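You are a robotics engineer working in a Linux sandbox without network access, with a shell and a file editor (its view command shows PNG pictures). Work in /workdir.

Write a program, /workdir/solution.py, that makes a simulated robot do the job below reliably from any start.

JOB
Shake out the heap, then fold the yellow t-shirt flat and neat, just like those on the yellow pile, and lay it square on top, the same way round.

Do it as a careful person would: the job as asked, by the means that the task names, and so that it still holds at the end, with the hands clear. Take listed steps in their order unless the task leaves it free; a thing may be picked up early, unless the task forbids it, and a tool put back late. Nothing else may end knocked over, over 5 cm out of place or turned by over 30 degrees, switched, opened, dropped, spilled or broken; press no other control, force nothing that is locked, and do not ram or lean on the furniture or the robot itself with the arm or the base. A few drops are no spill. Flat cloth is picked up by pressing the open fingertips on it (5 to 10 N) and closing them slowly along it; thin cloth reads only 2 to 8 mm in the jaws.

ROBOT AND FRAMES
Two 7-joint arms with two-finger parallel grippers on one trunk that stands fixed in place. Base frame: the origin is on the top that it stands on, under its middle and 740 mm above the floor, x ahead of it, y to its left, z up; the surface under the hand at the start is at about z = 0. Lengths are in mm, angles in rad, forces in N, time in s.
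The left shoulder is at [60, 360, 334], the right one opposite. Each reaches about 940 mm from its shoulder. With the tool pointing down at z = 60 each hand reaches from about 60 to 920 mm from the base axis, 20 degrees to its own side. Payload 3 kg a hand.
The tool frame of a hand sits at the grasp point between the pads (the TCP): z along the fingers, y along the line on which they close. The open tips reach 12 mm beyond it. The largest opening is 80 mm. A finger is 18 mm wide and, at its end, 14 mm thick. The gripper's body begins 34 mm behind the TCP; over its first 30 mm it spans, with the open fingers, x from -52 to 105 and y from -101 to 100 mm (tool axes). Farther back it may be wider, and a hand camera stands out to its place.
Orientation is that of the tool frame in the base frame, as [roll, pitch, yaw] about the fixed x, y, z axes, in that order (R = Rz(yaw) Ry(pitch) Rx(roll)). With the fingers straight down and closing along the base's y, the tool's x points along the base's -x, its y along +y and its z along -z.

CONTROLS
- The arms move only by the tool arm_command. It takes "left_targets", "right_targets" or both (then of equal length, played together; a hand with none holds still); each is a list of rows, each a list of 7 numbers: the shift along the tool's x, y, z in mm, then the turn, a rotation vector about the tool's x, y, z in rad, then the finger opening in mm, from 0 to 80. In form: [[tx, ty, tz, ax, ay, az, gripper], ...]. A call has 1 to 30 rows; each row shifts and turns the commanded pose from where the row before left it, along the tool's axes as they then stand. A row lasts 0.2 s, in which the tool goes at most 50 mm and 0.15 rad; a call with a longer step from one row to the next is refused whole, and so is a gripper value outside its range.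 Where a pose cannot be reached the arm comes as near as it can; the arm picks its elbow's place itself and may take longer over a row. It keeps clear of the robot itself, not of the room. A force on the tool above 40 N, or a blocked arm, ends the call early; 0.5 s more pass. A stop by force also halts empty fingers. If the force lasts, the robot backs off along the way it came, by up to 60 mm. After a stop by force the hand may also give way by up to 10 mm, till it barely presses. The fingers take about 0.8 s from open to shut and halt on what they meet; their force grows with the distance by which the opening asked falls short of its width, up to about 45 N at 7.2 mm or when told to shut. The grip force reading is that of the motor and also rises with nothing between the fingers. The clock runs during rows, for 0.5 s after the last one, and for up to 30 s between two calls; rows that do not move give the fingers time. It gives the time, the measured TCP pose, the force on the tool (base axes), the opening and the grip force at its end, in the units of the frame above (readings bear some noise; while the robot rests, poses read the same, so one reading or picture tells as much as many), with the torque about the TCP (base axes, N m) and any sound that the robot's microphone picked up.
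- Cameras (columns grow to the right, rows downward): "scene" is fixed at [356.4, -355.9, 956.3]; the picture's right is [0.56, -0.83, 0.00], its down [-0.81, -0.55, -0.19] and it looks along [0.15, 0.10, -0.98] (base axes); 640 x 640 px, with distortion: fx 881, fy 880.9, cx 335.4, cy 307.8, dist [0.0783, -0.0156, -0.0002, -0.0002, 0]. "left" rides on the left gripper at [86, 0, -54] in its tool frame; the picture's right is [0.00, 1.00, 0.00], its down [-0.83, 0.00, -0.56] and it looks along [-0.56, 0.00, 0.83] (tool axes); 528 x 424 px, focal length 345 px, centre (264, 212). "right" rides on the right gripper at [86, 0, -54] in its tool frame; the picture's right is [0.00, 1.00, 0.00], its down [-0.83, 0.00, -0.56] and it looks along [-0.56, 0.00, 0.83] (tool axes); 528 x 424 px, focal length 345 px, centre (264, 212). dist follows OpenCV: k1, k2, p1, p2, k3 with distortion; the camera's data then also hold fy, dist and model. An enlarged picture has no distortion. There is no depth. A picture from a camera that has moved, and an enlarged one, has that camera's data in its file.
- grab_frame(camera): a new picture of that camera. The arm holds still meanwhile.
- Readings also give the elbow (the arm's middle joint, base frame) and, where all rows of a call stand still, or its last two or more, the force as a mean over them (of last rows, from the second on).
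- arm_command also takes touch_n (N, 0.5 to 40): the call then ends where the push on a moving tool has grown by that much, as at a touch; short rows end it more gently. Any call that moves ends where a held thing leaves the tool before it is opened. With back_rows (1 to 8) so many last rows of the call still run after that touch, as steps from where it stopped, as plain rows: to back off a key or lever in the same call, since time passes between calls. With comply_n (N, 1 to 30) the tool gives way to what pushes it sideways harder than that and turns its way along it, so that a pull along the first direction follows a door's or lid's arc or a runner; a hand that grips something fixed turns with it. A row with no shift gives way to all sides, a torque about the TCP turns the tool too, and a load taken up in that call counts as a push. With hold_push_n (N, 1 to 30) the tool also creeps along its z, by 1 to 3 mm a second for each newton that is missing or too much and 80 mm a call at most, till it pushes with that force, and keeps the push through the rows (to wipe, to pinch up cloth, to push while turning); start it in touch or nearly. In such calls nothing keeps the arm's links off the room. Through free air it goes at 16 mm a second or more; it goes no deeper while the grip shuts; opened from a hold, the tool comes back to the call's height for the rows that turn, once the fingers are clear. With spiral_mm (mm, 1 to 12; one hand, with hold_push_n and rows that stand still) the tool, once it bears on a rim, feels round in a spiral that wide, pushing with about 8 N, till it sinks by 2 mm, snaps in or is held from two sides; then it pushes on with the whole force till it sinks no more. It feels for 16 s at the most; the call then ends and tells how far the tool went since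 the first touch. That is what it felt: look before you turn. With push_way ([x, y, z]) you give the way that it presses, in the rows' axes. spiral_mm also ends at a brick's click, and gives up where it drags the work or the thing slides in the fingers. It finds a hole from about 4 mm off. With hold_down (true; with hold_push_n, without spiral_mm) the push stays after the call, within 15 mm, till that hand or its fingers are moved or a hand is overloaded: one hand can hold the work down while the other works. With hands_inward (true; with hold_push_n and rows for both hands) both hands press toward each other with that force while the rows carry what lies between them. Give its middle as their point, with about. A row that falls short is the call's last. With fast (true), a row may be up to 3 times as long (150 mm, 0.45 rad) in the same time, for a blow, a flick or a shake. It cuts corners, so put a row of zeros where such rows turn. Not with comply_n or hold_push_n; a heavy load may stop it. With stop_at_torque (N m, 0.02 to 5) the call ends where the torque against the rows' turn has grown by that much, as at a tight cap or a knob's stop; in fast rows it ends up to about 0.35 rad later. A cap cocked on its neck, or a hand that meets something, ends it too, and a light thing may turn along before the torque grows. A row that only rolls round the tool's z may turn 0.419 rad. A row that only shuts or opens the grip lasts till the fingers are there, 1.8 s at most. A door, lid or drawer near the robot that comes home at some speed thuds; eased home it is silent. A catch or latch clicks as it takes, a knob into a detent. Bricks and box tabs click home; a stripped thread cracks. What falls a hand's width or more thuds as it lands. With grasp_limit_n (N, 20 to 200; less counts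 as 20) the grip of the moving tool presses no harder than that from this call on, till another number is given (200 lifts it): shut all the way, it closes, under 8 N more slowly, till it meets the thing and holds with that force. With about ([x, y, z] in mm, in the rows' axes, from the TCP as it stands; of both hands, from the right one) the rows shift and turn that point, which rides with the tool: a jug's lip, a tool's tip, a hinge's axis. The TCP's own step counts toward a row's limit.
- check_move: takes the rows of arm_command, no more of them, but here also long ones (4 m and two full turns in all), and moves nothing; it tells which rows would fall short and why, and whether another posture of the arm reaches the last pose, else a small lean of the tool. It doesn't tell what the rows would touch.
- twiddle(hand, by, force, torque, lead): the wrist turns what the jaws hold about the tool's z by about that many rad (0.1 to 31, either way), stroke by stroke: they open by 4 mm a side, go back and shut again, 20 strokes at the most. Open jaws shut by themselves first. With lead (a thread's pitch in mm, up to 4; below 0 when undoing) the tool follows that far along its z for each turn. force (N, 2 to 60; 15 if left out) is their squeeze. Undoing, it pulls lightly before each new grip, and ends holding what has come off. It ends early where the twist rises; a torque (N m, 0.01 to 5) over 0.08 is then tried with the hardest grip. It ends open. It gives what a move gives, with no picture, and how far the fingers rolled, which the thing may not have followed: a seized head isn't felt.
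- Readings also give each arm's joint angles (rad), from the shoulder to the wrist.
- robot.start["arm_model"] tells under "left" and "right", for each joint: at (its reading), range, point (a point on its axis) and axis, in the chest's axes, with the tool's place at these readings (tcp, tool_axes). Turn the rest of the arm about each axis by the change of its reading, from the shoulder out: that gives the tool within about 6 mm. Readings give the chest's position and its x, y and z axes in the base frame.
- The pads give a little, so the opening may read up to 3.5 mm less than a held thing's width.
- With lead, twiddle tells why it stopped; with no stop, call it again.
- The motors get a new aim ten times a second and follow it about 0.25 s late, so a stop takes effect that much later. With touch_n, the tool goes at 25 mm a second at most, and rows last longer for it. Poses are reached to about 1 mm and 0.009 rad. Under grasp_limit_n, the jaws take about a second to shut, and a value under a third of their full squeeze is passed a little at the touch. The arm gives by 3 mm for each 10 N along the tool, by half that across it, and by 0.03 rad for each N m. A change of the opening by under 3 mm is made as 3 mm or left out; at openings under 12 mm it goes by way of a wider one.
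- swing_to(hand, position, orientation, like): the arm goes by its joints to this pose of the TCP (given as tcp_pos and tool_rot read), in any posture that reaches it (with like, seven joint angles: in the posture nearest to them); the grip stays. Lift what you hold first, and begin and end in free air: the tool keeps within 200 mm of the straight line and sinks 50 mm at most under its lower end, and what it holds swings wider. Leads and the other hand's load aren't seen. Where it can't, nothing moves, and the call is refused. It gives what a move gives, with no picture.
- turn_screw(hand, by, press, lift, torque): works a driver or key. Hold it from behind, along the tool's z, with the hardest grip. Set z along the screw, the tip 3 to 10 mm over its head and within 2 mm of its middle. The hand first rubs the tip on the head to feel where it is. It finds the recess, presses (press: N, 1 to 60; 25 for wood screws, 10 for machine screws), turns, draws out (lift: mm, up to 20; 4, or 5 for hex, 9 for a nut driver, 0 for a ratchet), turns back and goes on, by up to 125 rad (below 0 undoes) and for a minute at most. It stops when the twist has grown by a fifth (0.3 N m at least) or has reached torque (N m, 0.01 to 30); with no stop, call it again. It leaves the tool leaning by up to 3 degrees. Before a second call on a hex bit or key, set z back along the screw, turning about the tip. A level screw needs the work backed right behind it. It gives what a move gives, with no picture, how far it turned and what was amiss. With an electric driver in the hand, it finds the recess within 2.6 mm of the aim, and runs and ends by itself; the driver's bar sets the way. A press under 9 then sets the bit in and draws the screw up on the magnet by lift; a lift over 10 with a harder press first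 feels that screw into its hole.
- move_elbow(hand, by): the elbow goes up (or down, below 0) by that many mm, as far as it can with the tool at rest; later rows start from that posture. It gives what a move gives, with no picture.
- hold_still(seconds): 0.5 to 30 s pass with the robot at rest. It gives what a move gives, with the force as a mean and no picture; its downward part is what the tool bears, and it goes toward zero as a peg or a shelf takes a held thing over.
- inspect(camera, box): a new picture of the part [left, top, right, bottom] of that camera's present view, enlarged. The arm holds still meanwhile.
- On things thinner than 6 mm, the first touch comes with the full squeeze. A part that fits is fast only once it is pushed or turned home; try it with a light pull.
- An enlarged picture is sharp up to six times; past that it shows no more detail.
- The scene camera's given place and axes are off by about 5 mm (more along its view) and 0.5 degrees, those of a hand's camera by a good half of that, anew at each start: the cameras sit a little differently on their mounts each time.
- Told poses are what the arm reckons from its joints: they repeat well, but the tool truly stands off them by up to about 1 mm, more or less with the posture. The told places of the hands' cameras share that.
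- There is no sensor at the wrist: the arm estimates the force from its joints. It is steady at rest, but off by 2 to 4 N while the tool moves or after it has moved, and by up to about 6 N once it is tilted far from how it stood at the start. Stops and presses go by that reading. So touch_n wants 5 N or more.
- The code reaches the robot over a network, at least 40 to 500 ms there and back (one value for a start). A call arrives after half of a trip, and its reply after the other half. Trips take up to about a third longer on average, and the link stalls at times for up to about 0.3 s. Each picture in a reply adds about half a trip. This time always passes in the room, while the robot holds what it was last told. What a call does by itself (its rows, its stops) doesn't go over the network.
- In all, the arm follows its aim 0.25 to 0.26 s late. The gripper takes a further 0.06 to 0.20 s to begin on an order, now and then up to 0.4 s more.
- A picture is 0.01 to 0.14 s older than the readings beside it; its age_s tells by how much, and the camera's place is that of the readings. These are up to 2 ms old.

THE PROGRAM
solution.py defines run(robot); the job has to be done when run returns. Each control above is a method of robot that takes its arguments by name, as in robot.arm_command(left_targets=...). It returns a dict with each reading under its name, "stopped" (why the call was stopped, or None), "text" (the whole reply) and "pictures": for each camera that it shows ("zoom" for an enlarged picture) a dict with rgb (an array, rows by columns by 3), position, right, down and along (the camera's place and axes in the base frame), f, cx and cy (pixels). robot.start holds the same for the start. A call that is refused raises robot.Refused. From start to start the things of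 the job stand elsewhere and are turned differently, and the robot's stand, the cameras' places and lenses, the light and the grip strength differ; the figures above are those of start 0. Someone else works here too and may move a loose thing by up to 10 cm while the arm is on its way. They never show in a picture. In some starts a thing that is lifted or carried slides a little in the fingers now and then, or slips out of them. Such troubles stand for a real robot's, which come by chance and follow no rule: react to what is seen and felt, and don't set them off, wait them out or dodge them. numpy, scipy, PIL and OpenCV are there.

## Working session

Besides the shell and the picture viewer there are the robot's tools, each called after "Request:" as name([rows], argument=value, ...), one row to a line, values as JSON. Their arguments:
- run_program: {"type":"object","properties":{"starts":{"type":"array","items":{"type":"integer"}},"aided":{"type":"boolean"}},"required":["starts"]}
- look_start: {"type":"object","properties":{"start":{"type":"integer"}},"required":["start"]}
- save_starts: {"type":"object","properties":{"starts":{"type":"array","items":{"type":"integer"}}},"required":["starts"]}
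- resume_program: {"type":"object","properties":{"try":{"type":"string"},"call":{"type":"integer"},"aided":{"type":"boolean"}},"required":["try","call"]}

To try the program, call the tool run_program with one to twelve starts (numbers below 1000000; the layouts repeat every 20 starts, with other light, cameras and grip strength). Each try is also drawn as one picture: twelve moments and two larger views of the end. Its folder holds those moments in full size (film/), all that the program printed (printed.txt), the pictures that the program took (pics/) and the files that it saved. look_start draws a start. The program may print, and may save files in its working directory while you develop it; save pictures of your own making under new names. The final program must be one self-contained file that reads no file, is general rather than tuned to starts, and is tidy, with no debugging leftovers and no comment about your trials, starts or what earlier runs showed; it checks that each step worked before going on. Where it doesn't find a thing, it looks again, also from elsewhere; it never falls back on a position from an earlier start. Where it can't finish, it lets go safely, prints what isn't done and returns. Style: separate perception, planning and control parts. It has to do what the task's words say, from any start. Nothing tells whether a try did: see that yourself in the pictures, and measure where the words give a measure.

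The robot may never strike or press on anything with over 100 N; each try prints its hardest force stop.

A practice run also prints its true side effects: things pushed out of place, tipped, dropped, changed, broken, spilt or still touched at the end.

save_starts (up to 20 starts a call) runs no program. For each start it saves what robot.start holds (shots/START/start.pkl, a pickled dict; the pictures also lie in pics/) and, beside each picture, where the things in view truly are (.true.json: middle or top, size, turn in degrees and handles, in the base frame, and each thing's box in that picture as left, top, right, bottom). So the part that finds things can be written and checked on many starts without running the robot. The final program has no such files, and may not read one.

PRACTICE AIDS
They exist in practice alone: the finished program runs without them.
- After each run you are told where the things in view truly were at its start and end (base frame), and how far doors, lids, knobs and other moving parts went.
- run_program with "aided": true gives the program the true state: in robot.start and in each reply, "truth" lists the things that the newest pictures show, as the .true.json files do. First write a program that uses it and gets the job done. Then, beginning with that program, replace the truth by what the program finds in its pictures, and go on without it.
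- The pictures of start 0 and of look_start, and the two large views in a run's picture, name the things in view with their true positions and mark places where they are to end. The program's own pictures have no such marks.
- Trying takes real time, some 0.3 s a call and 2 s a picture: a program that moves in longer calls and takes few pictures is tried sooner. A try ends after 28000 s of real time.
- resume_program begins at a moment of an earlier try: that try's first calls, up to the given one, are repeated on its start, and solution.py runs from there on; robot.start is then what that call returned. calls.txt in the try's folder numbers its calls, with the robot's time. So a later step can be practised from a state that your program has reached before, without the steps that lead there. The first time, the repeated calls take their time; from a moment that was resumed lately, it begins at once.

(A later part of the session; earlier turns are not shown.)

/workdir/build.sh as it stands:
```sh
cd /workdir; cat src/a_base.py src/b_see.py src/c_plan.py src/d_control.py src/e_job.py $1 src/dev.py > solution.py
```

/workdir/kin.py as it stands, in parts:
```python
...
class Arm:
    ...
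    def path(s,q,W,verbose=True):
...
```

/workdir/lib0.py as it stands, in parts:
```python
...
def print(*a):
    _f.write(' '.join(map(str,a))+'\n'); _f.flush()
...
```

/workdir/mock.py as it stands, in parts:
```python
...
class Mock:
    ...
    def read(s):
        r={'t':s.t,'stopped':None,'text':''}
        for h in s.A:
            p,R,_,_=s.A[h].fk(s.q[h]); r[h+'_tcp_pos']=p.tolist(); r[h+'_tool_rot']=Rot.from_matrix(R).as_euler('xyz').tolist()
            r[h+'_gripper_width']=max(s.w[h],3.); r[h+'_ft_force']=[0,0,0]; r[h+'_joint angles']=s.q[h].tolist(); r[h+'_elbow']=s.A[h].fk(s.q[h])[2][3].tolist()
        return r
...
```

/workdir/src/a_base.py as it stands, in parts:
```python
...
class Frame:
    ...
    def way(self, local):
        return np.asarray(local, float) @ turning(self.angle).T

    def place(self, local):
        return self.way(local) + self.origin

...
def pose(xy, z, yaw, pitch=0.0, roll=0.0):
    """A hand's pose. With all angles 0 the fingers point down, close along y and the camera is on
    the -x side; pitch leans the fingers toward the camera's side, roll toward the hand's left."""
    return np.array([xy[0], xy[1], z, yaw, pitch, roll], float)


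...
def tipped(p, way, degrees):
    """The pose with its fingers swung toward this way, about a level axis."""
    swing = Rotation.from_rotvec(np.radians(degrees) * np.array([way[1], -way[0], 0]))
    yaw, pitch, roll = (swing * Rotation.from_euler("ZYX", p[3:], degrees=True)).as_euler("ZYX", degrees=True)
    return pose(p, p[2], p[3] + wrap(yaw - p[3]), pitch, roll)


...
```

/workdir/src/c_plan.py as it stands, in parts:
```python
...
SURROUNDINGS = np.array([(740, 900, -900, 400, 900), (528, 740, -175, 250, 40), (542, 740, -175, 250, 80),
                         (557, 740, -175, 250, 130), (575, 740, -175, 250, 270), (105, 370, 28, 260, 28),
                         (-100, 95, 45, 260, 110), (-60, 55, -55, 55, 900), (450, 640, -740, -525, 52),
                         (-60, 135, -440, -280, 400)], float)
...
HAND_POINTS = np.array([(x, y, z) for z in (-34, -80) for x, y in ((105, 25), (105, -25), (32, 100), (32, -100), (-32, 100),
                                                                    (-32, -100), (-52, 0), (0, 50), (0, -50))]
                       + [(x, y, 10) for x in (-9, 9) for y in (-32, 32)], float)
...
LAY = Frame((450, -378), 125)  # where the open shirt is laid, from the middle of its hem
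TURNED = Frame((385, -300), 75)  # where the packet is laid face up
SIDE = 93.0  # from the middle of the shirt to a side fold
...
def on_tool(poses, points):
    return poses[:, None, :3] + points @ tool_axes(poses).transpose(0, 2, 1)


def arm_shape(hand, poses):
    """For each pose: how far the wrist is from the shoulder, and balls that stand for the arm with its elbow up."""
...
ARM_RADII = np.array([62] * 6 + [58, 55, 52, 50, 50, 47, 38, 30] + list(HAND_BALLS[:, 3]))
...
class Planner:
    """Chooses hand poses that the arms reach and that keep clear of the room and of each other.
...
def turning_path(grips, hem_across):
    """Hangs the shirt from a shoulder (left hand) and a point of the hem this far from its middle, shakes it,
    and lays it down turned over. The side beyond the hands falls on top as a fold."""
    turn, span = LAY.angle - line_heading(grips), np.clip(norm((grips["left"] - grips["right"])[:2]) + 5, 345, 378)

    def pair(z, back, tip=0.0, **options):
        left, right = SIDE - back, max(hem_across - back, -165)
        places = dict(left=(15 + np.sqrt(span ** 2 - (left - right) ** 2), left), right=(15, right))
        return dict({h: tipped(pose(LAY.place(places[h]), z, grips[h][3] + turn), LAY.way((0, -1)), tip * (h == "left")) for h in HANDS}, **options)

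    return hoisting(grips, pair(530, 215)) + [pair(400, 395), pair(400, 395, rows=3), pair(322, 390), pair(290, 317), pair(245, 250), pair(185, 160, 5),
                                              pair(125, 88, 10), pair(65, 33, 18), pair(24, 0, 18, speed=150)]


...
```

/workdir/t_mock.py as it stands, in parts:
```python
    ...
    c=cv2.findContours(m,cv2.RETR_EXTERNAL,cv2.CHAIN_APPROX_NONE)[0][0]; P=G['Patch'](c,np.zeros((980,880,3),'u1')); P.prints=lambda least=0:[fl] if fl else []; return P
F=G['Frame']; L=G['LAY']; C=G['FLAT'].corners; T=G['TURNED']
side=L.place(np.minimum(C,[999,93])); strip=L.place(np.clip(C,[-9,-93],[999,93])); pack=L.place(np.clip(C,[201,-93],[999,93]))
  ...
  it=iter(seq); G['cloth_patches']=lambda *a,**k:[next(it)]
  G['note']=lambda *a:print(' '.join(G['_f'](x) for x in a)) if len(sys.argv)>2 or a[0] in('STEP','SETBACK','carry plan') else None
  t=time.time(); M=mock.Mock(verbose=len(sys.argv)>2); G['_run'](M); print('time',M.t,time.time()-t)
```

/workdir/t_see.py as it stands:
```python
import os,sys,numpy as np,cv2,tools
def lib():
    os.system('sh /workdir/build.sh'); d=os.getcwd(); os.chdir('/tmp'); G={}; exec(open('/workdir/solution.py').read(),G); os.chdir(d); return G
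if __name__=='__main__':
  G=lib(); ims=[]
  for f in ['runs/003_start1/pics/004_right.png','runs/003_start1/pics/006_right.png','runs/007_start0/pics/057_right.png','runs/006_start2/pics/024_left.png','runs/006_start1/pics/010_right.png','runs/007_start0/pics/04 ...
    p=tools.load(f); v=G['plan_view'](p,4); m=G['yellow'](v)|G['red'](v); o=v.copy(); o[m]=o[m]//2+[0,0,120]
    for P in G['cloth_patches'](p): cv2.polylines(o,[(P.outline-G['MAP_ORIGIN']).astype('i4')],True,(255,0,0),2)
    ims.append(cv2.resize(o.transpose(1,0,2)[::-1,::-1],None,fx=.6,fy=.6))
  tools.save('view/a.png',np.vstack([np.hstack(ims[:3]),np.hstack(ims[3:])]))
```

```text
  plan 1 strain [0.00 0.00 0.00 0.00 0.00 0.00 0.00] at 0 lean [0.00 0.00]
     t=1.6 1 {'l': ([646, -44, 330], 'err 0', 'mar 1.19 j2', 'own 348', 'q3 0.0'), 'r': ([381, -573, 332], 'err 0', 'mar 0.47 j4', 'own 218', 'q3 0.0')} gap (403, 0, 5, 5) jump 0.18
  plan 1 strain [0.00 0.00 0.00 0.00 0.00 0.00 0.00] at 0 lean [0.00 0.00]
     t=2.3 1 {'l': ([646, -44, 370], 'err 0', 'mar 1.12 j4', 'own 335', 'q3 0.0'), 'r': ([381, -573, 370], 'err 0', 'mar 0.54 j4', 'own 227', 'q3 0.0')} gap (403, 0, 5, 5) jump 0.11
  plan 7 strain [0.00 0.00 0.00 0.00 0.00 0.00 0.00] at 0 lean [0.00 0.00]
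     t=4.2 7 {'l': ([480, 230, 420], 'err 0', 'mar 0.80 j4', 'own 273', 'q3 -0.1'), 'r': ([250, -550, 380], 'err 0', 'mar 0.54 j4', 'own 162', 'q3 0.1')} gap (470, 0, 5, 5) jump 0.44
STEP shake_out
  plan 7 strain [0.00 0.00 0.00 0.00] at 0 lean [0.00]
     t=6.1 7 {'r': ([430, -240, 500], 'err 0', 'mar 0.68 j4', 'own 192', 'q3 0.5')} gap (279, 5, 5, 5) jump 0.17
   SWING right [-0.34 -0.16  0.52  1.76  0.19  2.1   0.2 ] -> [ 0.11 -0.14  0.11  1.76  0.15  2.09  0.25]
look heap 22395
grips {right:[401 -354 14.30 -5.26 0.00 0.00]}
  plan 8 strain [0.21 0.00 0.00 0.00] at 6 lean [4.33]
     t=10.2 8 {'r': ([401, -354, 20], 'err 0', 'mar 0.16 j4', 'own 152', 'q3 -0.0')} gap (313, 0, 5, 5) jump 0.52
     t=11.7 5 {'r': ([401, -354, 20], 'err 0', 'mar 0.19 j4', 'own 152', 'q3 -0.0')} gap (468, 0, 5, 2) jump 0.00
     t=12.6 2 {'r': ([401, -354, 20], 'err 0', 'mar 0.19 j4', 'own 152', 'q3 -0.0')} gap (468, 0, 5, 2) jump 0.00
  plan 34 strain [0.16 0.00 0.02 0.00] at 0 lean [4.08]
     t=19.1 30 {'r': ([467, -306, 163], 'err 0', 'mar 0.17 j4', 'own 147', 'q3 -0.0')} gap (188, 18, 2, 5) jump 0.49
     t=20.4 4 {'r': ([560, -430, 25], 'err 0', 'mar 0.40 j4', 'own 241', 'q3 -0.1')} gap (440, 0, 5, 2) jump 0.17
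  plan 4 strain [0.00 0.00 0.02 0.00] at 0 lean [0.00]
     t=21.7 4 {'r': ([560, -430, 105], 'err 0', 'mar 0.65 j4', 'own 303', 'q3 -0.1')} gap (463, 0, 5, 1) jump 0.12
STEP stretch_out
  plan 8 strain [0.00 0.00 0.00 0.00] at 0 lean [0.00]
     t=23.8 8 {'r': ([430, -240, 500], 'err 0', 'mar 0.67 j4', 'own 213', 'q3 0.1')} gap (279, 6, 5, 5) jump 0.31
look cone 38799
length 522
grips {left:[273 -44 14.30 -84 0.00 0.00] right:[559 -430 15.17 -52 -6.00 0.00]}
  plan 15 strain [0.00 0.00 0.00 0.00 0.00 0.00 0.00] at 0 lean [0.00 0.00]
     t=27.3 15 {'l': ([273, -44, 20], 'err 0', 'mar 0.49 j4', 'own 271', 'q3 0.1'), 'r': ([559, -429, 21], 'err 0', 'mar 0.60 j4', 'own 254', 'q3 -0.1')} gap (226, 10, 5, 0) jump 0.31
     t=28.8 5 {'l': ([273, -44, 20], 'err 0', 'mar 0.55 j4', 'own 274', 'q3 0.1'), 'r': ([559, -429, 21], 'err 0', 'mar 0.65 j4', 'own 292', 'q3 -0.1')} gap (226, 0, 5, 0) jump 0.00
     t=29.7 2 {'l': ([273, -44, 20], 'err 0', 'mar 0.55 j4', 'own 274', 'q3 0.1'), 'r': ([559, -429, 21], 'err 0', 'mar 0.65 j4', 'own 292', 'q3 -0.1')} gap (226, 0, 5, 0) jump 0.00
  plan 31 strain [0.00 0.00 0.20 0.12 0.00 0.69 0.00] at 30 lean [16.71 9.73]
     t=36.2 30 {'l': ([194, 4, 62], 'err 0', 'mar 0.26 j4', 'own 205', 'q3 0.2'), 'r': ([397, -432, 62], 'err 0', 'mar 0.21 j4', 'own 185', 'q3 -0.0')} gap (226, 1, 5, 0) jump 0.32
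     t=36.9 1 {'l': ([163, -10, 30], 'err 0', 'mar 0.39 j4', 'own 205', 'q3 0.3'), 'r': ([367, -446, 30], 'err 0', 'mar 0.20 j4', 'own 165', 'q3 0.1')} gap (253, 0, 5, 0) jump 0.27
  plan 4 strain [0.00 0.00 0.44 0.33 0.00 0.69 0.00] at 0 lean [2.68 2.46]
     t=38.2 4 {'l': ([163, -10, 110], 'err 0', 'mar 0.34 j4', 'own 205', 'q3 0.2'), 'r': ([367, -446, 110], 'err 0', 'mar 0.16 j4', 'own 165', 'q3 -0.2')} gap (253, 0, 5, 0) jump 0.24
STEP open_out
  plan 16 strain [0.00 0.00 0.17 0.10 0.00 0.00 0.00] at 1 lean [16.43 1.49]
     t=41.9 16 {'l': ([480, 230, 420], 'err 0', 'mar 0.33 j4', 'own 205', 'q3 -0.1'), 'r': ([430, -240, 500], 'err 0', 'mar 0.18 j4', 'own 159', 'q3 0.0')} gap (251, 1, 5, 0) jump 0.34
look diag 100355
diag -1 [229 -387] 66 0.99 0.98
grips {left:[466 -67 17.15 -151 30 0.00] right:[368 -423 16.90 74 24 0.00]}
  plan 21 strain [0.00 0.00 0.00 0.26 0.00 0.00 0.13] at 19 lean [0.48 5.69]
     t=46.6 21 {'l': ([463, -68, 22], 'err 0', 'mar 0.79 j4', 'own 273', 'q3 0.0'), 'r': ([368, -421, 22], 'err 0', 'mar 0.21 j4', 'own 135', 'q3 -0.2')} gap (106, 19, 4, 4) jump 0.36
     t=48.1 5 {'l': ([463, -68, 22], 'err 0', 'mar 1.04 j4', 'own 323', 'q3 0.0'), 'r': ([368, -421, 22], 'err 0', 'mar 0.27 j4', 'own 135', 'q3 -0.2')} gap (119, 0, 4, 4) jump 0.01
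     t=49.0 2 {'l': ([463, -68, 22], 'err 0', 'mar 1.04 j4', 'own 323', 'q3 0.0'), 'r': ([368, -421, 22], 'err 0', 'mar 0.27 j4', 'own 135', 'q3 -0.2')} gap (119, 0, 4, 4) jump 0.01
  plan 40 strain [0.00 0.00 2.79 0.25 0.00 0.82 0.63] at 39 lean [32 11.47]
SETBACK no room for the arms
     t=49.9 2 {'l': ([463, -68, 22], 'err 0', 'mar 1.04 j4', 'own 323', 'q3 0.0'), 'r': ([368, -421, 22], 'err 0', 'mar 0.28 j4', 'own 135', 'q3 -0.1')} gap (119, 0, 4, 4) jump 0.01
  plan 1 strain [0.00 0.00 0.00 0.21 0.00 0.00 0.00] at 0 lean [0.00 3.95]
     t=50.6 1 {'l': ([463, -68, 82], 'err 0', 'mar 0.98 j4', 'own 328', 'q3 0.1'), 'r': ([368, -421, 82], 'err 0', 'mar 0.21 j4', 'own 141', 'q3 -0.1')} gap (121, 0, 4, 4) jump 0.36
  plan 4 strain [0.00 0.00 0.00 0.11 0.00 0.00 0.01] at 0 lean [0.12 1.94]
     t=51.9 4 {'l': ([463, -68, 370], 'err 0', 'mar 0.95 j4', 'own 335', 'q3 0.1'), 'r': ([368, -421, 370], 'err 0', 'mar 0.21 j4', 'own 142', 'q3 0.0')} gap (123, 1, 4, 4) jump 0.25
STEP begin
     t=52.8 2 {'l': ([463, -68, 370], 'err 0', 'mar 1.09 j4', 'own 348', 'q3 0.1'), 'r': ([368, -421, 370], 'err 0', 'mar 0.47 j4', 'own 161', 'q3 0.0')} gap (123, 0, 4, 4) jump 0.01
  plan 1 strain [0.00 0.00 0.00 0.00 0.00 0.00 0.00] at 0 lean [0.00 0.00]
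     t=53.5 1 {'l': ([463, -68, 370], 'err 0', 'mar 1.09 j4', 'own 348', 'q3 0.1'), 'r': ([368, -421, 370], 'err 0', 'mar 0.47 j4', 'own 161', 'q3 0.0')} gap (123, 0, 4, 4) jump 0.01
  plan 1 strain [0.00 0.00 0.00 0.00 0.00 0.00 0.00] at 0 lean [0.00 0.00]
     t=54.2 1 {'l': ([463, -68, 370], 'err 0', 'mar 1.09 j4', 'own 348', 'q3 0.1'), 'r': ([368, -421, 370], 'err 0', 'mar 0.47 j4', 'own 161', 'q3 0.0')} gap (123, 0, 4, 4) jump 0.01
  plan 17 strain [0.00 0.00 0.00 0.00 0.00 0.00 0.00] at 0 lean [0.00 0.00]
     t=58.1 17 {'l': ([480, 230, 420], 'err 0', 'mar 0.80 j4', 'own 273', 'q3 -0.1'), 'r': ([250, -550, 380], 'err 0', 'mar 0.47 j4', 'own 161', 'q3 -0.1')} gap (128, 0, 4, 4) jump 0.21
STEP shake_out
  plan 7 strain [0.00 0.00 0.00 0.00] at 0 lean [0.00]
     t=60.0 7 {'r': ([430, -240, 500], 'err 0', 'mar 0.69 j4', 'own 188', 'q3 0.3')} gap (279, 5, 5, 5) jump 0.17
look heap 107498
grips {right:[547 -288 14.30 -10.15 0.00 0.00]}
  plan 8 strain [0.00 0.00 0.27 0.00] at 6 lean [0.00]
     t=62.1 8 {'r': ([547, -288, 20], 'err 0', 'mar 0.61 j4', 'own 261', 'q3 0.1')} gap (289, 0, 5, 5) jump 0.57
     t=63.6 5 {'r': ([547, -288, 20], 'err 0', 'mar 0.66 j4', 'own 300', 'q3 0.1')} gap (427, 2, 5, 2) jump 0.00
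     t=64.5 2 {'r': ([547, -288, 20], 'err 0', 'mar 0.66 j4', 'own 300', 'q3 0.1')} gap (426, 1, 5, 2) jump 0.00
  plan 34 strain [0.00 0.00 0.02 0.00] at 33 lean [2.72]
     t=71.0 30 {'r': ([467, -306, 163], 'err 0', 'mar 0.31 j4', 'own 177', 'q3 0.1')} gap (193, 18, 2, 5) jump 0.48
     t=72.3 4 {'r': ([560, -430, 25], 'err 0', 'mar 0.40 j4', 'own 241', 'q3 -0.0')} gap (441, 0, 5, 2) jump 0.17
  plan 4 strain [0.00 0.00 0.02 0.00] at 0 lean [0.00]
     t=73.6 4 {'r': ([560, -430, 105], 'err 0', 'mar 0.65 j4', 'own 303', 'q3 -0.0')} gap (475, 0, 5, 1) jump 0.12
STEP stretch_out
  plan 8 strain [0.00 0.00 0.00 0.00] at 0 lean [0.00]
     t=75.7 8 {'r': ([430, -240, 500], 'err 0', 'mar 0.67 j4', 'own 213', 'q3 0.2')} gap (279, 6, 5, 5) jump 0.31
look cone 107498
length 431
grips {right:[259 -21 14.30 122 0.00 0.00]}
  plan 14 strain [0.00 0.00 0.00 0.00] at 0 lean [0.00]
     t=79.0 14 {'r': ([259, -21, 20], 'err 0', 'mar 0.29 j4', 'own 213', 'q3 0.1')} gap (157, 8, 5, 5) jump 0.35
     t=80.5 5 {'r': ([259, -21, 20], 'err 0', 'mar 0.35 j4', 'own 219', 'q3 0.1')} gap (277, 0, 5, 4) jump 0.00
     t=81.4 2 {'r': ([259, -21, 20], 'err 0', 'mar 0.35 j4', 'own 219', 'q3 0.1')} gap (277, 0, 5, 4) jump 0.00
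  plan 35 strain [0.00 0.00 0.02 0.00] at 34 lean [2.72]
     t=87.9 30 {'r': ([444, -276, 203], 'err 0', 'mar 0.29 j4', 'own 177', 'q3 0.1')} gap (179, 3, 5, 5) jump 0.48
     t=89.4 5 {'r': ([560, -430, 25], 'err 0', 'mar 0.35 j4', 'own 221', 'q3 -0.0')} gap (402, 0, 5, 4) jump 0.17
  plan 4 strain [0.00 0.00 0.02 0.00] at 0 lean [0.00]
     t=90.7 4 {'r': ([560, -430, 105], 'err 0', 'mar 0.65 j4', 'own 303', 'q3 -0.0')} gap (474, 0, 5, 1) jump 0.12
STEP stretch_out
  plan 8 strain [0.00 0.00 0.00 0.00] at 0 lean [0.00]
     t=92.8 8 {'r': ([430, -240, 500], 'err 0', 'mar 0.67 j4', 'own 213', 'q3 0.2')} gap (279, 6, 5, 5) jump 0.31
look cone 75053
length 448
grips {right:[184 -70 15.17 147 6.00 0.00]}
  plan 16 strain [0.90 0.00 0.24 0.00] at 12 lean [2.18]
     t=96.5 16 {'r': ([184, -70, 21], 'err 0', 'mar 0.07 j4', 'own 134', 'q3 0.2')} gap (195, 8, 5, 5) jump 0.42
     t=98.0 5 {'r': ([184, -70, 21], 'err 0', 'mar 0.25 j4', 'own 134', 'q3 0.2')} gap (285, 0, 0, 5) jump 0.00
     t=98.9 2 {'r': ([184, -70, 21], 'err 0', 'mar 0.25 j4', 'own 134', 'q3 0.2')} gap (285, 0, 0, 5) jump 0.00
  plan 36 strain [0.88 0.00 0.26 0.00] at 0 lean [2.65]
     t=105.4 30 {'r': ([421, -245, 244], 'err 0', 'mar 0.07 j4', 'own 134', 'q3 0.1')} gap (193, 20, 2, 5) jump 0.93
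     t=107.1 6 {'r': ([560, -430, 25], 'err 0', 'mar 0.31 j4', 'own 203', 'q3 -0.1')} gap (367, 0, 5, 5) jump 0.17
  plan 4 strain [0.00 0.00 0.03 0.00] at 0 lean [0.00]
     t=108.4 4 {'r': ([560, -430, 105], 'err 0', 'mar 0.65 j4', 'own 303', 'q3 -0.1')} gap (469, 0, 5, 1) jump 0.12
STEP stretch_out
  plan 8 strain [0.00 0.00 0.00 0.00] at 0 lean [0.00]
     t=110.5 8 {'r': ([430, -240, 500], 'err 0', 'mar 0.67 j4', 'own 213', 'q3 0.1')} gap (279, 6, 5, 5) jump 0.31
look cone 37419
length 262
grips {right:[184 -70 15.17 147 6.00 0.00]}
  plan 16 strain [0.90 0.00 0.24 0.00] at 12 lean [2.18]
     t=114.2 16 {'r': ([184, -70, 21], 'err 0', 'mar 0.07 j4', 'own 134', 'q3 0.2')} gap (195, 8, 5, 5) jump 0.42
     t=115.7 5 {'r': ([184, -70, 21], 'err 0', 'mar 0.25 j4', 'own 134', 'q3 0.2')} gap (285, 0, 0, 5) jump 0.00
     t=116.6 2 {'r': ([184, -70, 21], 'err 0', 'mar 0.25 j4', 'own 134', 'q3 0.2')} gap (285, 0, 0, 5) jump 0.00
  plan 36 strain [0.88 0.00 0.26 0.00] at 0 lean [2.65]
     t=123.1 30 {'r': ([421, -245, 244], 'err 0', 'mar 0.07 j4', 'own 134', 'q3 0.1')} gap (193, 20, 2, 5) jump 0.92
     t=124.8 6 {'r': ([560, -430, 25], 'err 0', 'mar 0.31 j4', 'own 203', 'q3 -0.1')} gap (367, 0, 5, 5) jump 0.17
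  plan 4 strain [0.00 0.00 0.03 0.00] at 0 lean [0.00]
     t=126.1 4 {'r': ([560, -430, 105], 'err 0', 'mar 0.65 j4', 'own 303', 'q3 -0.1')} gap (469, 0, 5, 1) jump 0.12
STEP stretch_out
  plan 8 strain [0.00 0.00 0.00 0.00] at 0 lean [0.00]
     t=128.2 8 {'r': ([430, -240, 500], 'err 0', 'mar 0.67 j4', 'own 213', 'q3 0.1')} gap (279, 6, 5, 5) jump 0.31
look cone 42652
length 293
grips {right:[337 -189 14.30 120 0.00 0.00]}
  plan 14 strain [0.54 0.00 0.00 0.00] at 12 lean [7.89]
     t=131.5 14 {'r': ([337, -189, 20], 'err 0', 'mar 0.12 j4', 'own 141', 'q3 0.0')} gap (260, 1, 5, 5) jump 0.36
     t=133.0 5 {'r': ([337, -189, 20], 'err 0', 'mar 0.15 j4', 'own 141', 'q3 0.0')} gap (363, 0, 5, 4) jump 0.00
     t=133.9 2 {'r': ([337, -189, 20], 'err 0', 'mar 0.15 j4', 'own 141', 'q3 0.0')} gap (363, 0, 5, 4) jump 0.00
  plan 35 strain [0.27 0.00 0.03 0.00] at 0 lean [7.34]
     t=140.4 30 {'r': ([444, -276, 203], 'err 0', 'mar 0.15 j4', 'own 149', 'q3 0.0')} gap (193, 19, 2, 5) jump 0.48
     t=141.9 5 {'r': ([560, -430, 25], 'err 0', 'mar 0.34 j4', 'own 220', 'q3 -0.1')} gap (403, 0, 5, 4) jump 0.17
  plan 4 strain [0.00 0.00 0.03 0.00] at 0 lean [0.00]
     t=143.2 4 {'r': ([560, -430, 105], 'err 0', 'mar 0.65 j4', 'own 302', 'q3 -0.1')} gap (465, 0, 5, 1) jump 0.12
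STEP stretch_out
  plan 8 strain [0.00 0.00 0.00 0.00] at 0 lean [0.00]
     t=145.3 8 {'r': ([430, -240, 500], 'err 0', 'mar 0.67 j4', 'own 213', 'q3 0.1')} gap (279, 6, 5, 5) jump 0.31
look cone 42424
length 292
SETBACK no way to reach [[166.0, -505.0]]
     t=146.2 2 {'l': ([480, 230, 420], 'err 0', 'mar 0.80 j4', 'own 273', 'q3 -0.1'), 'r': ([430, -240, 500], 'err 0', 'mar 1.03 j6', 'own 221', 'q3 0.1')} gap (279, 0, 5, 5) jump 0.01
  plan 1 strain [0.00 0.00 0.00 0.00 0.00 0.00 0.00] at 0 lean [0.00 0.00]
     t=146.9 1 {'l': ([480, 230, 420], 'err 0', 'mar 0.80 j4', 'own 273', 'q3 -0.1'), 'r': ([430, -240, 500], 'err 0', 'mar 1.03 j6', 'own 221', 'q3 0.1')} gap (279, 0, 5, 5) jump 0.01
  plan 1 strain [0.00 0.00 0.00 0.00 0.00 0.00 0.00] at 0 lean [0.00 0.00]
     t=147.6 1 {'l': ([480, 230, 420], 'err 0', 'mar 0.80 j4', 'own 273', 'q3 -0.1'), 'r': ([430, -240, 500], 'err 0', 'mar 1.03 j6', 'own 221', 'q3 0.1')} gap (279, 0, 5, 5) jump 0.00
STEP begin
     t=148.5 2 {'l': ([480, 230, 420], 'err 0', 'mar 0.80 j4', 'own 273', 'q3 -0.1'), 'r': ([430, -240, 500], 'err 0', 'mar 1.03 j6', 'own 221', 'q3 0.1')} gap (279, 0, 5, 5) jump 0.00
  plan 1 strain [0.00 0.00 0.00 0.00 0.00 0.00 0.00] at 0 lean [0.00 0.00]
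     t=149.2 1 {'l': ([480, 230, 420], 'err 0', 'mar 0.80 j4', 'own 273', 'q3 -0.1'), 'r': ([430, -240, 500], 'err 0', 'mar 1.03 j6', 'own 221', 'q3 0.1')} gap (279, 0, 5, 5) jump 0.00
  plan 1 strain [0.00 0.00 0.00 0.00 0.00 0.00 0.00] at 0 lean [0.00 0.00]
     t=149.9 1 {'l': ([480, 230, 420], 'err 0', 'mar 0.80 j4', 'own 273', 'q3 -0.1'), 'r': ([430, -240, 500], 'err 0', 'mar 1.03 j6', 'own 221', 'q3 0.1')} gap (279, 0, 5, 5) jump 0.00
  plan 6 strain [0.00 0.00 0.00 0.00] at 0 lean [0.00]
     t=151.6 6 {'r': ([250, -550, 380], 'err 0', 'mar 0.56 j4', 'own 162', 'q3 -0.3')} gap (343, 0, 5, 5) jump 0.21
STEP shake_out
  plan 7 strain [0.00 0.00 0.00 0.00] at 0 lean [0.00]
     t=153.5 7 {'r': ([430, -240, 500], 'err 0', 'mar 0.69 j4', 'own 185', 'q3 0.1')} gap (279, 5, 5, 5) jump 0.17
look heap 42494
SETBACK no way to reach [[164.0, -662.0]]
     t=154.4 2 {'l': ([480, 230, 420], 'err 0', 'mar 0.80 j4', 'own 273', 'q3 -0.1'), 'r': ([430, -240, 500], 'err 0', 'mar 1.03 j6', 'own 221', 'q3 0.1')} gap (279, 0, 5, 5) jump 0.01
  plan 1 strain [0.00 0.00 0.00 0.00 0.00 0.00 0.00] at 0 lean [0.00 0.00]
     t=155.1 1 {'l': ([480, 230, 420], 'err 0', 'mar 0.80 j4', 'own 273', 'q3 -0.1'), 'r': ([430, -240, 500], 'err 0', 'mar 1.03 j6', 'own 221', 'q3 0.1')} gap (279, 0, 5, 5) jump 0.01
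  plan 1 strain [0.00 0.00 0.00 0.00 0.00 0.00 0.00] at 0 lean [0.00 0.00]
     t=155.8 1 {'l': ([480, 230, 420], 'err 0', 'mar 0.80 j4', 'own 273', 'q3 -0.1'), 'r': ([430, -240, 500], 'err 0', 'mar 1.03 j6', 'own 221', 'q3 0.1')} gap (279, 0, 5, 5) jump 0.01
STEP begin
     t=156.7 2 {'l': ([480, 230, 420], 'err 0', 'mar 0.80 j4', 'own 273', 'q3 -0.1'), 'r': ([430, -240, 500], 'err 0', 'mar 1.03 j6', 'own 221', 'q3 0.1')} gap (279, 0, 5, 5) jump 0.01
  plan 1 strain [0.00 0.00 0.00 0.00 0.00 0.00 0.00] at 0 lean [0.00 0.00]
     t=157.4 1 {'l': ([480, 230, 420], 'err 0', 'mar 0.80 j4', 'own 273', 'q3 -0.1'), 'r': ([430, -240, 500], 'err 0', 'mar 1.03 j6', 'own 221', 'q3 0.1')} gap (279, 0, 5, 5) jump 0.00
  plan 1 strain [0.00 0.00 0.00 0.00 0.00 0.00 0.00] at 0 lean [0.00 0.00]
     t=158.1 1 {'l': ([480, 230, 420], 'err 0', 'mar 0.80 j4', 'own 273', 'q3 -0.1'), 'r': ([430, -240, 500], 'err 0', 'mar 1.03 j6', 'own 221', 'q3 0.1')} gap (279, 0, 5, 5) jump 0.00
  plan 6 strain [0.00 0.00 0.00 0.00] at 0 lean [0.00]
     t=159.8 6 {'r': ([250, -550, 380], 'err 0', 'mar 0.56 j4', 'own 162', 'q3 -0.3')} gap (343, 0, 5, 5) jump 0.21
STEP shake_out
  plan 7 strain [0.00 0.00 0.00 0.00] at 0 lean [0.00]
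     t=161.7 7 {'r': ([430, -240, 500], 'err 0', 'mar 0.69 j4', 'own 186', 'q3 0.2')} gap (279, 5, 5, 5) jump 0.17
Traceback (most recent call last):
  File "/workdir/t_mock.py", line 18, in <module>
    t=time.time(); M=mock.Mock(verbose=len(sys.argv)>2); G['_run'](M); print('time',M.t,time.time()-t)
                                                         ~~~~~~~~~^^^
  File "<string>", line 966, in run
  File "<string>", line 793, in run
  File "<string>", line 855, in shake_out
  File "<string>", line 819, in survey
  File "/workdir/t_mock.py", line 16, in <lambda>
    it=iter(seq); G['cloth_patches']=lambda *a,**k:[next(it)]
                                                    ~~~~^^^^
StopIteration
```

```bash
cd /workdir && cat > /tmp/p3.py <<'E'
import sys; sys.path.insert(0,'/workdir')
from t_see import lib
G=lib(); globals().update({k:v for k,v in G.items() if not k.startswith('__')})
P=Planner()
for yaw in (-55,-94,-30):
 for tip in (0,10,18):
  p=tipped(pose(LAY.place((393,93)),24,yaw),LAY.way((0,-1)),tip)[None]
  span,links=arm_shape('left',p); pts=np.hstack([links[:,9:16],on_tool(p,HAND_POINTS)])[0]; x,y,z=pts.T
  b=SURROUNDINGS.T[:,:,None]; room=np.max([b[0]-x,x-b[1],b[2]-y,y-b[3],z-b[4]],axis=0); room[:,:7]-=ARM_RADII[9:16]
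  i,j=np.unravel_index(room.argmin(),room.shape); print(yaw,tip,p[0].round(),'box',i,'pt',j,pts[j].round(),room.min().round(), 'zmin',z[7:-4].min().round())
E
python3 /tmp/p3.py; grep -h -A4 "^line" runs/015_start9/log.txt | grep "^ #" | cut -c1-200 | head -4; grep -A9 "^line" runs/015_start9/log.txt | grep "^ #" | cut -c1-150 | head -12 | tail -5
```

```text
-55 0 [ 148. -109.   24.  -55.    0.    0.] box 7 pt 2 [ 46. -39. 231.] -56.0 zmin 58.0
-55 10 [ 148. -109.   24.  -55.    0.   10.] box 7 pt 3 [ 17. -16. 290.] -76.0 zmin 40.0
-55 18 [ 148. -109.   24.  -55.    0.   18.] box 7 pt 4 [ -3.  14. 346.] -71.0 zmin 25.0
-94 0 [ 148. -109.   24.  -94.    0.    0.] box 7 pt 2 [ 46. -39. 231.] -56.0 zmin 58.0
-94 10 [ 148. -109.   24.  -94.    6.    8.] box 7 pt 3 [ 17. -16. 290.] -76.0 zmin 40.0
-94 18 [ 148. -109.   24.  -93.   11.   14.] box 7 pt 4 [ -3.  14. 346.] -71.0 zmin 26.0
-30 0 [ 148. -109.   24.  -30.    0.    0.] box 7 pt 2 [ 46. -39. 231.] -56.0 zmin 58.0
-30 10 [ 148. -109.   24.  -30.   -4.    9.] box 7 pt 3 [ 17. -16. 290.] -76.0 zmin 39.0
-30 18 [ 148. -109.   24.  -31.   -8.   16.] box 7 pt 4 [ -3.  14. 346.] -71.0 zmin 24.0
 #49 t=138.9/967  l[338 -9.30 528] w3.1 F[2, -1, -2] q3=0.1 e[49 367 660] r[521 -286 532] w3.8 F[-1, 2, -1] q3=-0.1 e[56 -373 660] 
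 #50 t=142.6/1000  l[382 12.80 244] w3.1 F[0, 1, 1] q3=0.0 e[94 323 657] r[523 -284 245] w3.8 F[-1, 1, 0] q3=-0.1 e[107 -357 657] 
 #61 t=170.7/1138  l[323 11.60 528] w3.8 F[2, -1, -1] q3=0.3 e[7.00 362 656] r[521 -283 527] w4.8 F[0, 1, -1] q3=0.2 e[50 -340 660] 
 #62 t=174.7/1167  l[363 41 245] w3.6 F[0, 0, -1] q3=0.3 e[60 333 659] r[559 -261 244] w4.8 F[0, 1, -1] q3=0.3 e[138 -344 651] 
 #63 TRUE left [[564 -263 227] [561 -294 2.00] [448 28 1.00] [418 -8.00 80]] [359 60 183] 0.18 248 box [[350 63 229] [556 -293 21] [584 -283 25] [369 
 #64 t=177.9/1196  l[155 -99 24] w3.6 F[0, 2, 0] q3=0.4 e[165 162 571] r[355 -398 25] w4.8 F[1, 2, 0] q3=0.1 e[207 -388 624] 
 #65 t=179.8/1213  l[155 -99 109] w29.8 F[0, 0, -2] q3=0.5 e[133 215 618] r[355 -397 110] w30.0 F[0, 0, -2] q3=0.1 e[106 -360 657] 
 #71 t=201.7/1365  l[314 25 528] w3.4 F[0, -2, 0] q3=0.3 e[-2.10 375 654] r[522 -282 527] w4.1 F[-1, 0, -1] q3=0.2 e[51 -342 660] 
 #72 t=205.5/1391  l[355 55 244] w3.4 F[0, 1, 0] q3=0.2 e[48 343 660] r[559 -262 245] w4.1 F[1, 1, -1] q3=0.3 e[137 -344 651] 
```

View /workdir/runs/015_start9/film.png

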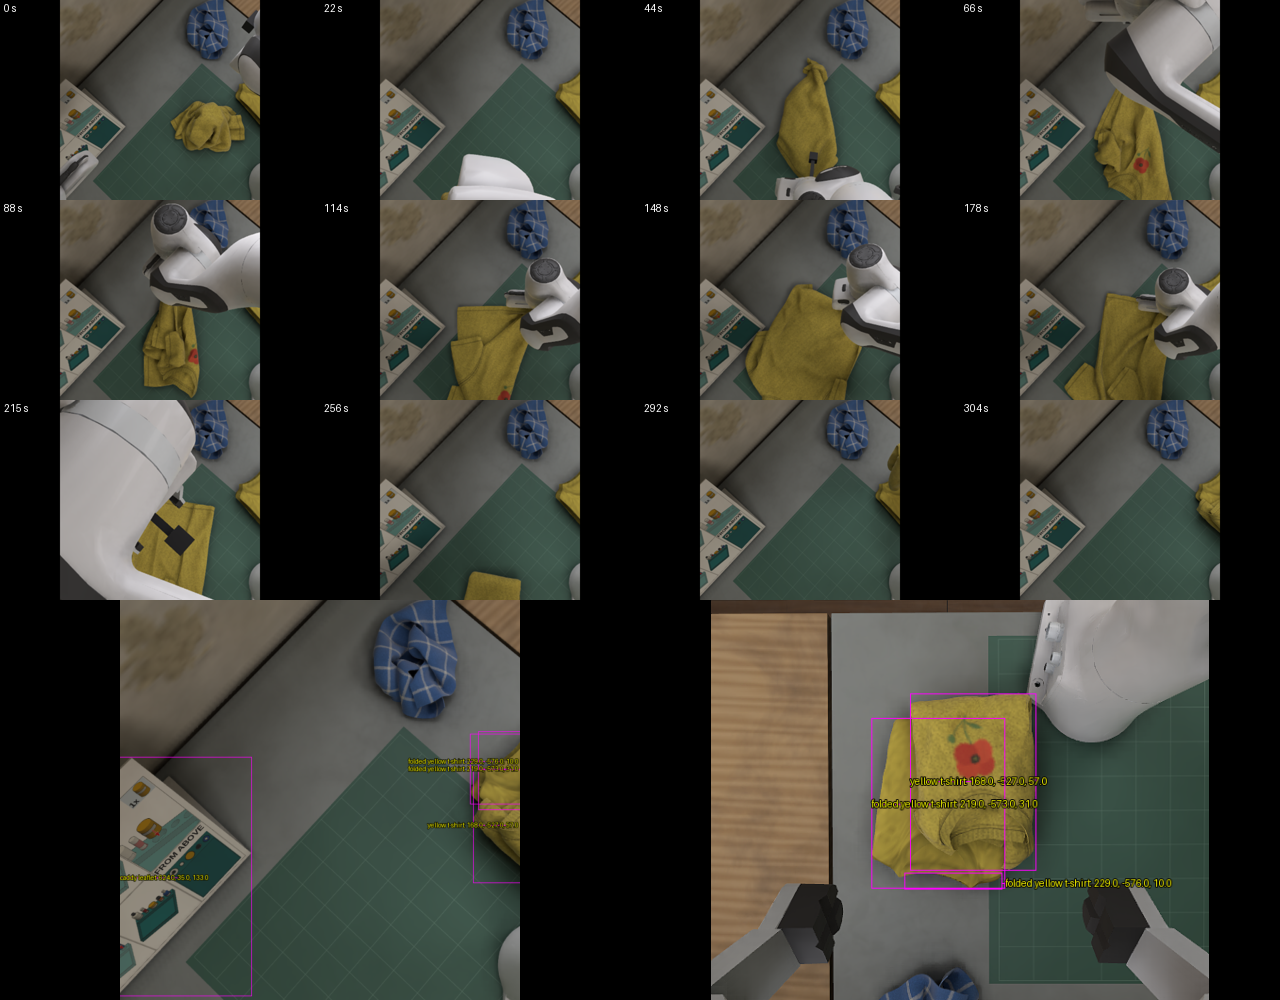

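```bash
cd /workdir && sed -i 's/(-60, 55, -55, 55, 900)/(-60, 55, -55, 55, 140)/' src/c_plan.py && sed -i 's/pair(125, 88, 10), pair(65, 33, 18), pair(24, 0, 18, speed=150)/pair(125, 88, 10), pair(65, 33, 15), pair(24, 0, 15, speed=150)/' src/c_plan.py && sed -i "s/a\[0\] in('STEP','SETBACK','carry plan')/a[0] in('SETBACK','carry plan','far fold','half fold','grips') or (a[0]=='  plan' and max(a[3])>0.85)/" t_mock.py && python3 t_mock.py 4 2>&1 | cut -c1-230 | awk '!s[$0]++' | head -70
```

```text
   SWING right [-0.34 -0.16  0.52  1.76  0.19  2.1   0.2 ] -> [ 0.11 -0.14  0.11  1.76  0.15  2.09  0.25]
grips {right:[401 -354 14.30 -5.26 0.00 0.00]}
grips {left:[273 -44 14.30 -84 0.00 0.00] right:[559 -430 15.17 -52 -6.00 0.00]}
grips {left:[466 -67 17.15 -151 30 0.00] right:[368 -423 16.90 74 24 0.00]}
   SWING right [-0.53 -0.18  0.68  1.76  0.21  2.11  0.16] -> [ 0.11 -0.14  0.11  1.76  0.15  2.09  0.25]
grips {left:[297 -6.11 14.30 -54 0.00 0.00] right:[518 -312 14.30 -54 0.00 0.00]}
grips {left:[241 -35 14.30 -54 0.00 0.00] right:[470 -346 14.30 -54 0.00 0.00]}
SETBACK the shirt does not lie flat
grips {right:[482 -228 14.30 30 0.00 0.00]}
SETBACK no way to reach [[166.0, -505.0]]
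SETBACK no way to reach [[164.0, -662.0]]
Traceback (most recent call last):
  File "/workdir/t_mock.py", line 18, in <module>
    t=time.time(); M=mock.Mock(verbose=len(sys.argv)>2); G['_run'](M); print('time',M.t,time.time()-t)
                                                         ~~~~~~~~~^^^
  File "<string>", line 966, in run
  File "<string>", line 793, in run
  File "<string>", line 855, in shake_out
  File "<string>", line 819, in survey
  File "/workdir/t_mock.py", line 16, in <lambda>
    it=iter(seq); G['cloth_patches']=lambda *a,**k:[next(it)]
                                                    ~~~~^^^^
StopIteration
```

```bash
cd /workdir && python3 t_mock.py 1 v 2>&1 | grep -v "^ \+t=\|  plan" | cut -c1-200 | sed -n 10,34p
```

```text
STEP open_out
look diag 100355
diag -1 [229 -387] 66 0.99 0.98
grips {left:[466 -67 17.15 -151 30 0.00] right:[368 -423 16.90 74 24 0.00]}
STEP fold_sides
   SWING right [-0.53 -0.18  0.68  1.76  0.21  2.11  0.16] -> [ 0.11 -0.14  0.11  1.76  0.15  2.09  0.25]
look line 107498
fit [-0.07 0.56] 125 0.99
edge [94 94 94 94 94 94 94 76] crooked 10.68
neckline -50 red 0
grips {left:[297 -6.11 14.30 -54 0.00 0.00] right:[518 -312 14.30 -54 0.00 0.00]}
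STEP fold_sides
look line 107498
fit [-0.07 0.56] 125 0.99
edge [94 94 94 94 94 94 94 76] crooked 10.68
neckline -50 red 0
grips {left:[297 -6.11 14.30 -54 0.00 0.00] right:[518 -312 14.30 -54 0.00 0.00]}
STEP fold_sides
look line 75053
fit [-0.40 58] 125 0.55
edge [36 36 36 36 35 35 36 17.91] crooked 10.56
neckline -50 red 0
grips {left:[241 -35 14.30 -54 0.00 0.00] right:[470 -346 14.30 -54 0.00 0.00]}
STEP fold_sides
look line 37419
```

```bash
cd /workdir && sed -i "s/C=G\['FLAT'\].corners;/C=np.array([(0,-150),(255,-152),(242,-192),(331,-247),(406,-93),(427,-50),(414,0),(427,50),(406,93),(0,93)]);/" t_mock.py && python3 t_mock.py 4 2>&1 | cut -c1-250 | grep -v SWING | awk '!s[$0]++' | head -60
```

```text
grips {right:[401 -354 14.30 -5.26 0.00 0.00]}
grips {left:[273 -44 14.30 -84 0.00 0.00] right:[559 -430 15.17 -52 -6.00 0.00]}
grips {left:[466 -67 17.15 -151 30 0.00] right:[368 -423 16.90 74 24 0.00]}
grips {left:[296 -7.12 14.30 -54 0.00 0.00] right:[518 -312 14.30 -54 0.00 0.00]}
far fold {left:137 right:50} {left:0.00 right:0.00} {left:241 right:65}
grips {left:[455 13.96 15.17 -25 -6.00 0.00] right:[556 -283 14.30 -55 0.00 0.00]}
half fold {left:335 right:334}
grips {left:[507 -322 16.90 -100 -24 0.00] right:[380 -414 14.30 35 0.00 0.00]}
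BAD  t=112.1 15 {'l': ([315, -48, 35], 'err 0', 'mar 0.59 j2', 'own 256', 'q3 0.2'), 'r': ([188, -140, 32], 'err 0', 'mar 0.13 j4', 'own 81', 'q3 0.2')} gap (-14, 12, 2, 4) jump 0.31
BAD  t=113.6 5 {'l': ([301, -28, 129], 'err 0', 'mar 0.43 j4', 'own 254', 'q3 0.1'), 'r': ([174, -121, 126], 'err 0', 'mar 0.13 j4', 'own 99', 'q3 0.2')} gap (-6, 1, 2, 4) jump 0.21
carry plan 1.61 0 [326 -202 20 35 0.00 0.00] [362 -384 26 165 0.00 -25]
SETBACK no way to carry the packet
grips {right:[482 -228 14.30 30 0.00 0.00]}
SETBACK no way to reach [[166.0, -505.0]]
SETBACK no way to reach [[164.0, -662.0]]
Traceback (most recent call last):
  File "/workdir/t_mock.py", line 18, in <module>
    t=time.time(); M=mock.Mock(verbose=len(sys.argv)>2); G['_run'](M); print('time',M.t,time.time()-t)
                                                         ~~~~~~~~~^^^
  File "<string>", line 966, in run
  File "<string>", line 793, in run
  File "<string>", line 855, in shake_out
  File "<string>", line 819, in survey
  File "/workdir/t_mock.py", line 16, in <lambda>
    it=iter(seq); G['cloth_patches']=lambda *a,**k:[next(it)]
                                                    ~~~~^^^^
StopIteration
```

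```bash
cd /workdir && sed -i 's/TURNED = Frame((385, -300), 75)/TURNED = Frame((400, -285), 92)/' src/c_plan.py && python3 t_mock.py 4 2>&1 | cut -c1-200 | grep -v SWING | awk '!s[$0]++' | tail -n +11 | head -50
```

```text
carry plan 1.12 3 [327 -202 21 35 3.00 0.00] [403 -372 27 181 2.72 -25]
grips {right:[327 -202 21 35 3.00 0.00]}
  plan 57 strain [0.89 0.00 1.12 0.00] at 56 lean [0.00]
  plan 5 strain [0.04 0.00 1.12 0.00] at 0 lean [3.14]
carry plan 0.80 24 [406 -384 23 2.05 24 0.00] [171 -588 71 -72 22 27]
grips {right:[406 -384 23 2.05 24 0.00]}
carry plan 0.80 24 [176 -582 65 -80 24 0.00] [171 -588 71 -72 22 27]
grips {right:[176 -582 65 -80 24 0.00]}
time 180.89999999999998 15.973227500915527
BAD  t=112.1 15 {'l': ([315, -48, 35], 'err 0', 'mar 0.50 j6', 'own 237', 'q3 0.3'), 'r': ([188, -140, 32], 'err 0', 'mar 0.11 j4', 'own 81', 'q3 0.2')} gap (-49, 12, 2, 4) jump 0.42
BAD  t=113.6 5 {'l': ([301, -28, 129], 'err 0', 'mar 0.41 j4', 'own 230', 'q3 0.1'), 'r': ([174, -121, 126], 'err 0', 'mar 0.11 j4', 'own 98', 'q3 0.2')} gap (-54, 1, 2, 4) jump 0.42
carry plan 0.89 6 [327 -202 21 35 6.00 0.00] [402 -372 27 179 5.44 -25]
grips {right:[327 -202 21 35 6.00 0.00]}
  plan 57 strain [0.89 0.00 0.00 0.00] at 48 lean [0.00]
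carry plan 0.80 33 [407 -384 23 2.05 33 0.00] [24 -573 71 -64 30 29]
grips {right:[407 -384 23 2.05 33 0.00]}
carry plan 0.80 36 [29 -567 65 -76 36 0.00] [24 -573 71 -62 32 30]
grips {right:[29 -567 65 -76 36 0.00]}
time 180.3 11.243420600891113
carry plan 0.80 33 [407 -384 23 2.05 33 0.00] [22 -565 71 -79 30 29]
carry plan 0.80 33 [29 -560 65 -91 33 0.00] [22 -565 71 -79 30 29]
grips {right:[29 -560 65 -91 33 0.00]}
time 181.29999999999998 12.087316989898682
carry plan 0.80 36 [408 -384 23 2.05 36 0.00] [110 -567 71 -83 32 30]
grips {right:[408 -384 23 2.05 36 0.00]}
carry plan 0.80 36 [117 -563 65 -97 36 0.00] [110 -567 71 -83 32 30]
grips {right:[117 -563 65 -97 36 0.00]}
time 181.29999999999998 13.152486562728882
```

```bash
cd /workdir && sed -i 's/TURNED = Frame((400, -285), 92)/TURNED = Frame((402, -272), 92)/' src/c_plan.py && sh build.sh && python3 -c "import ast;ast.parse(open('solution.py').read())"
```

```text
(no output)
```

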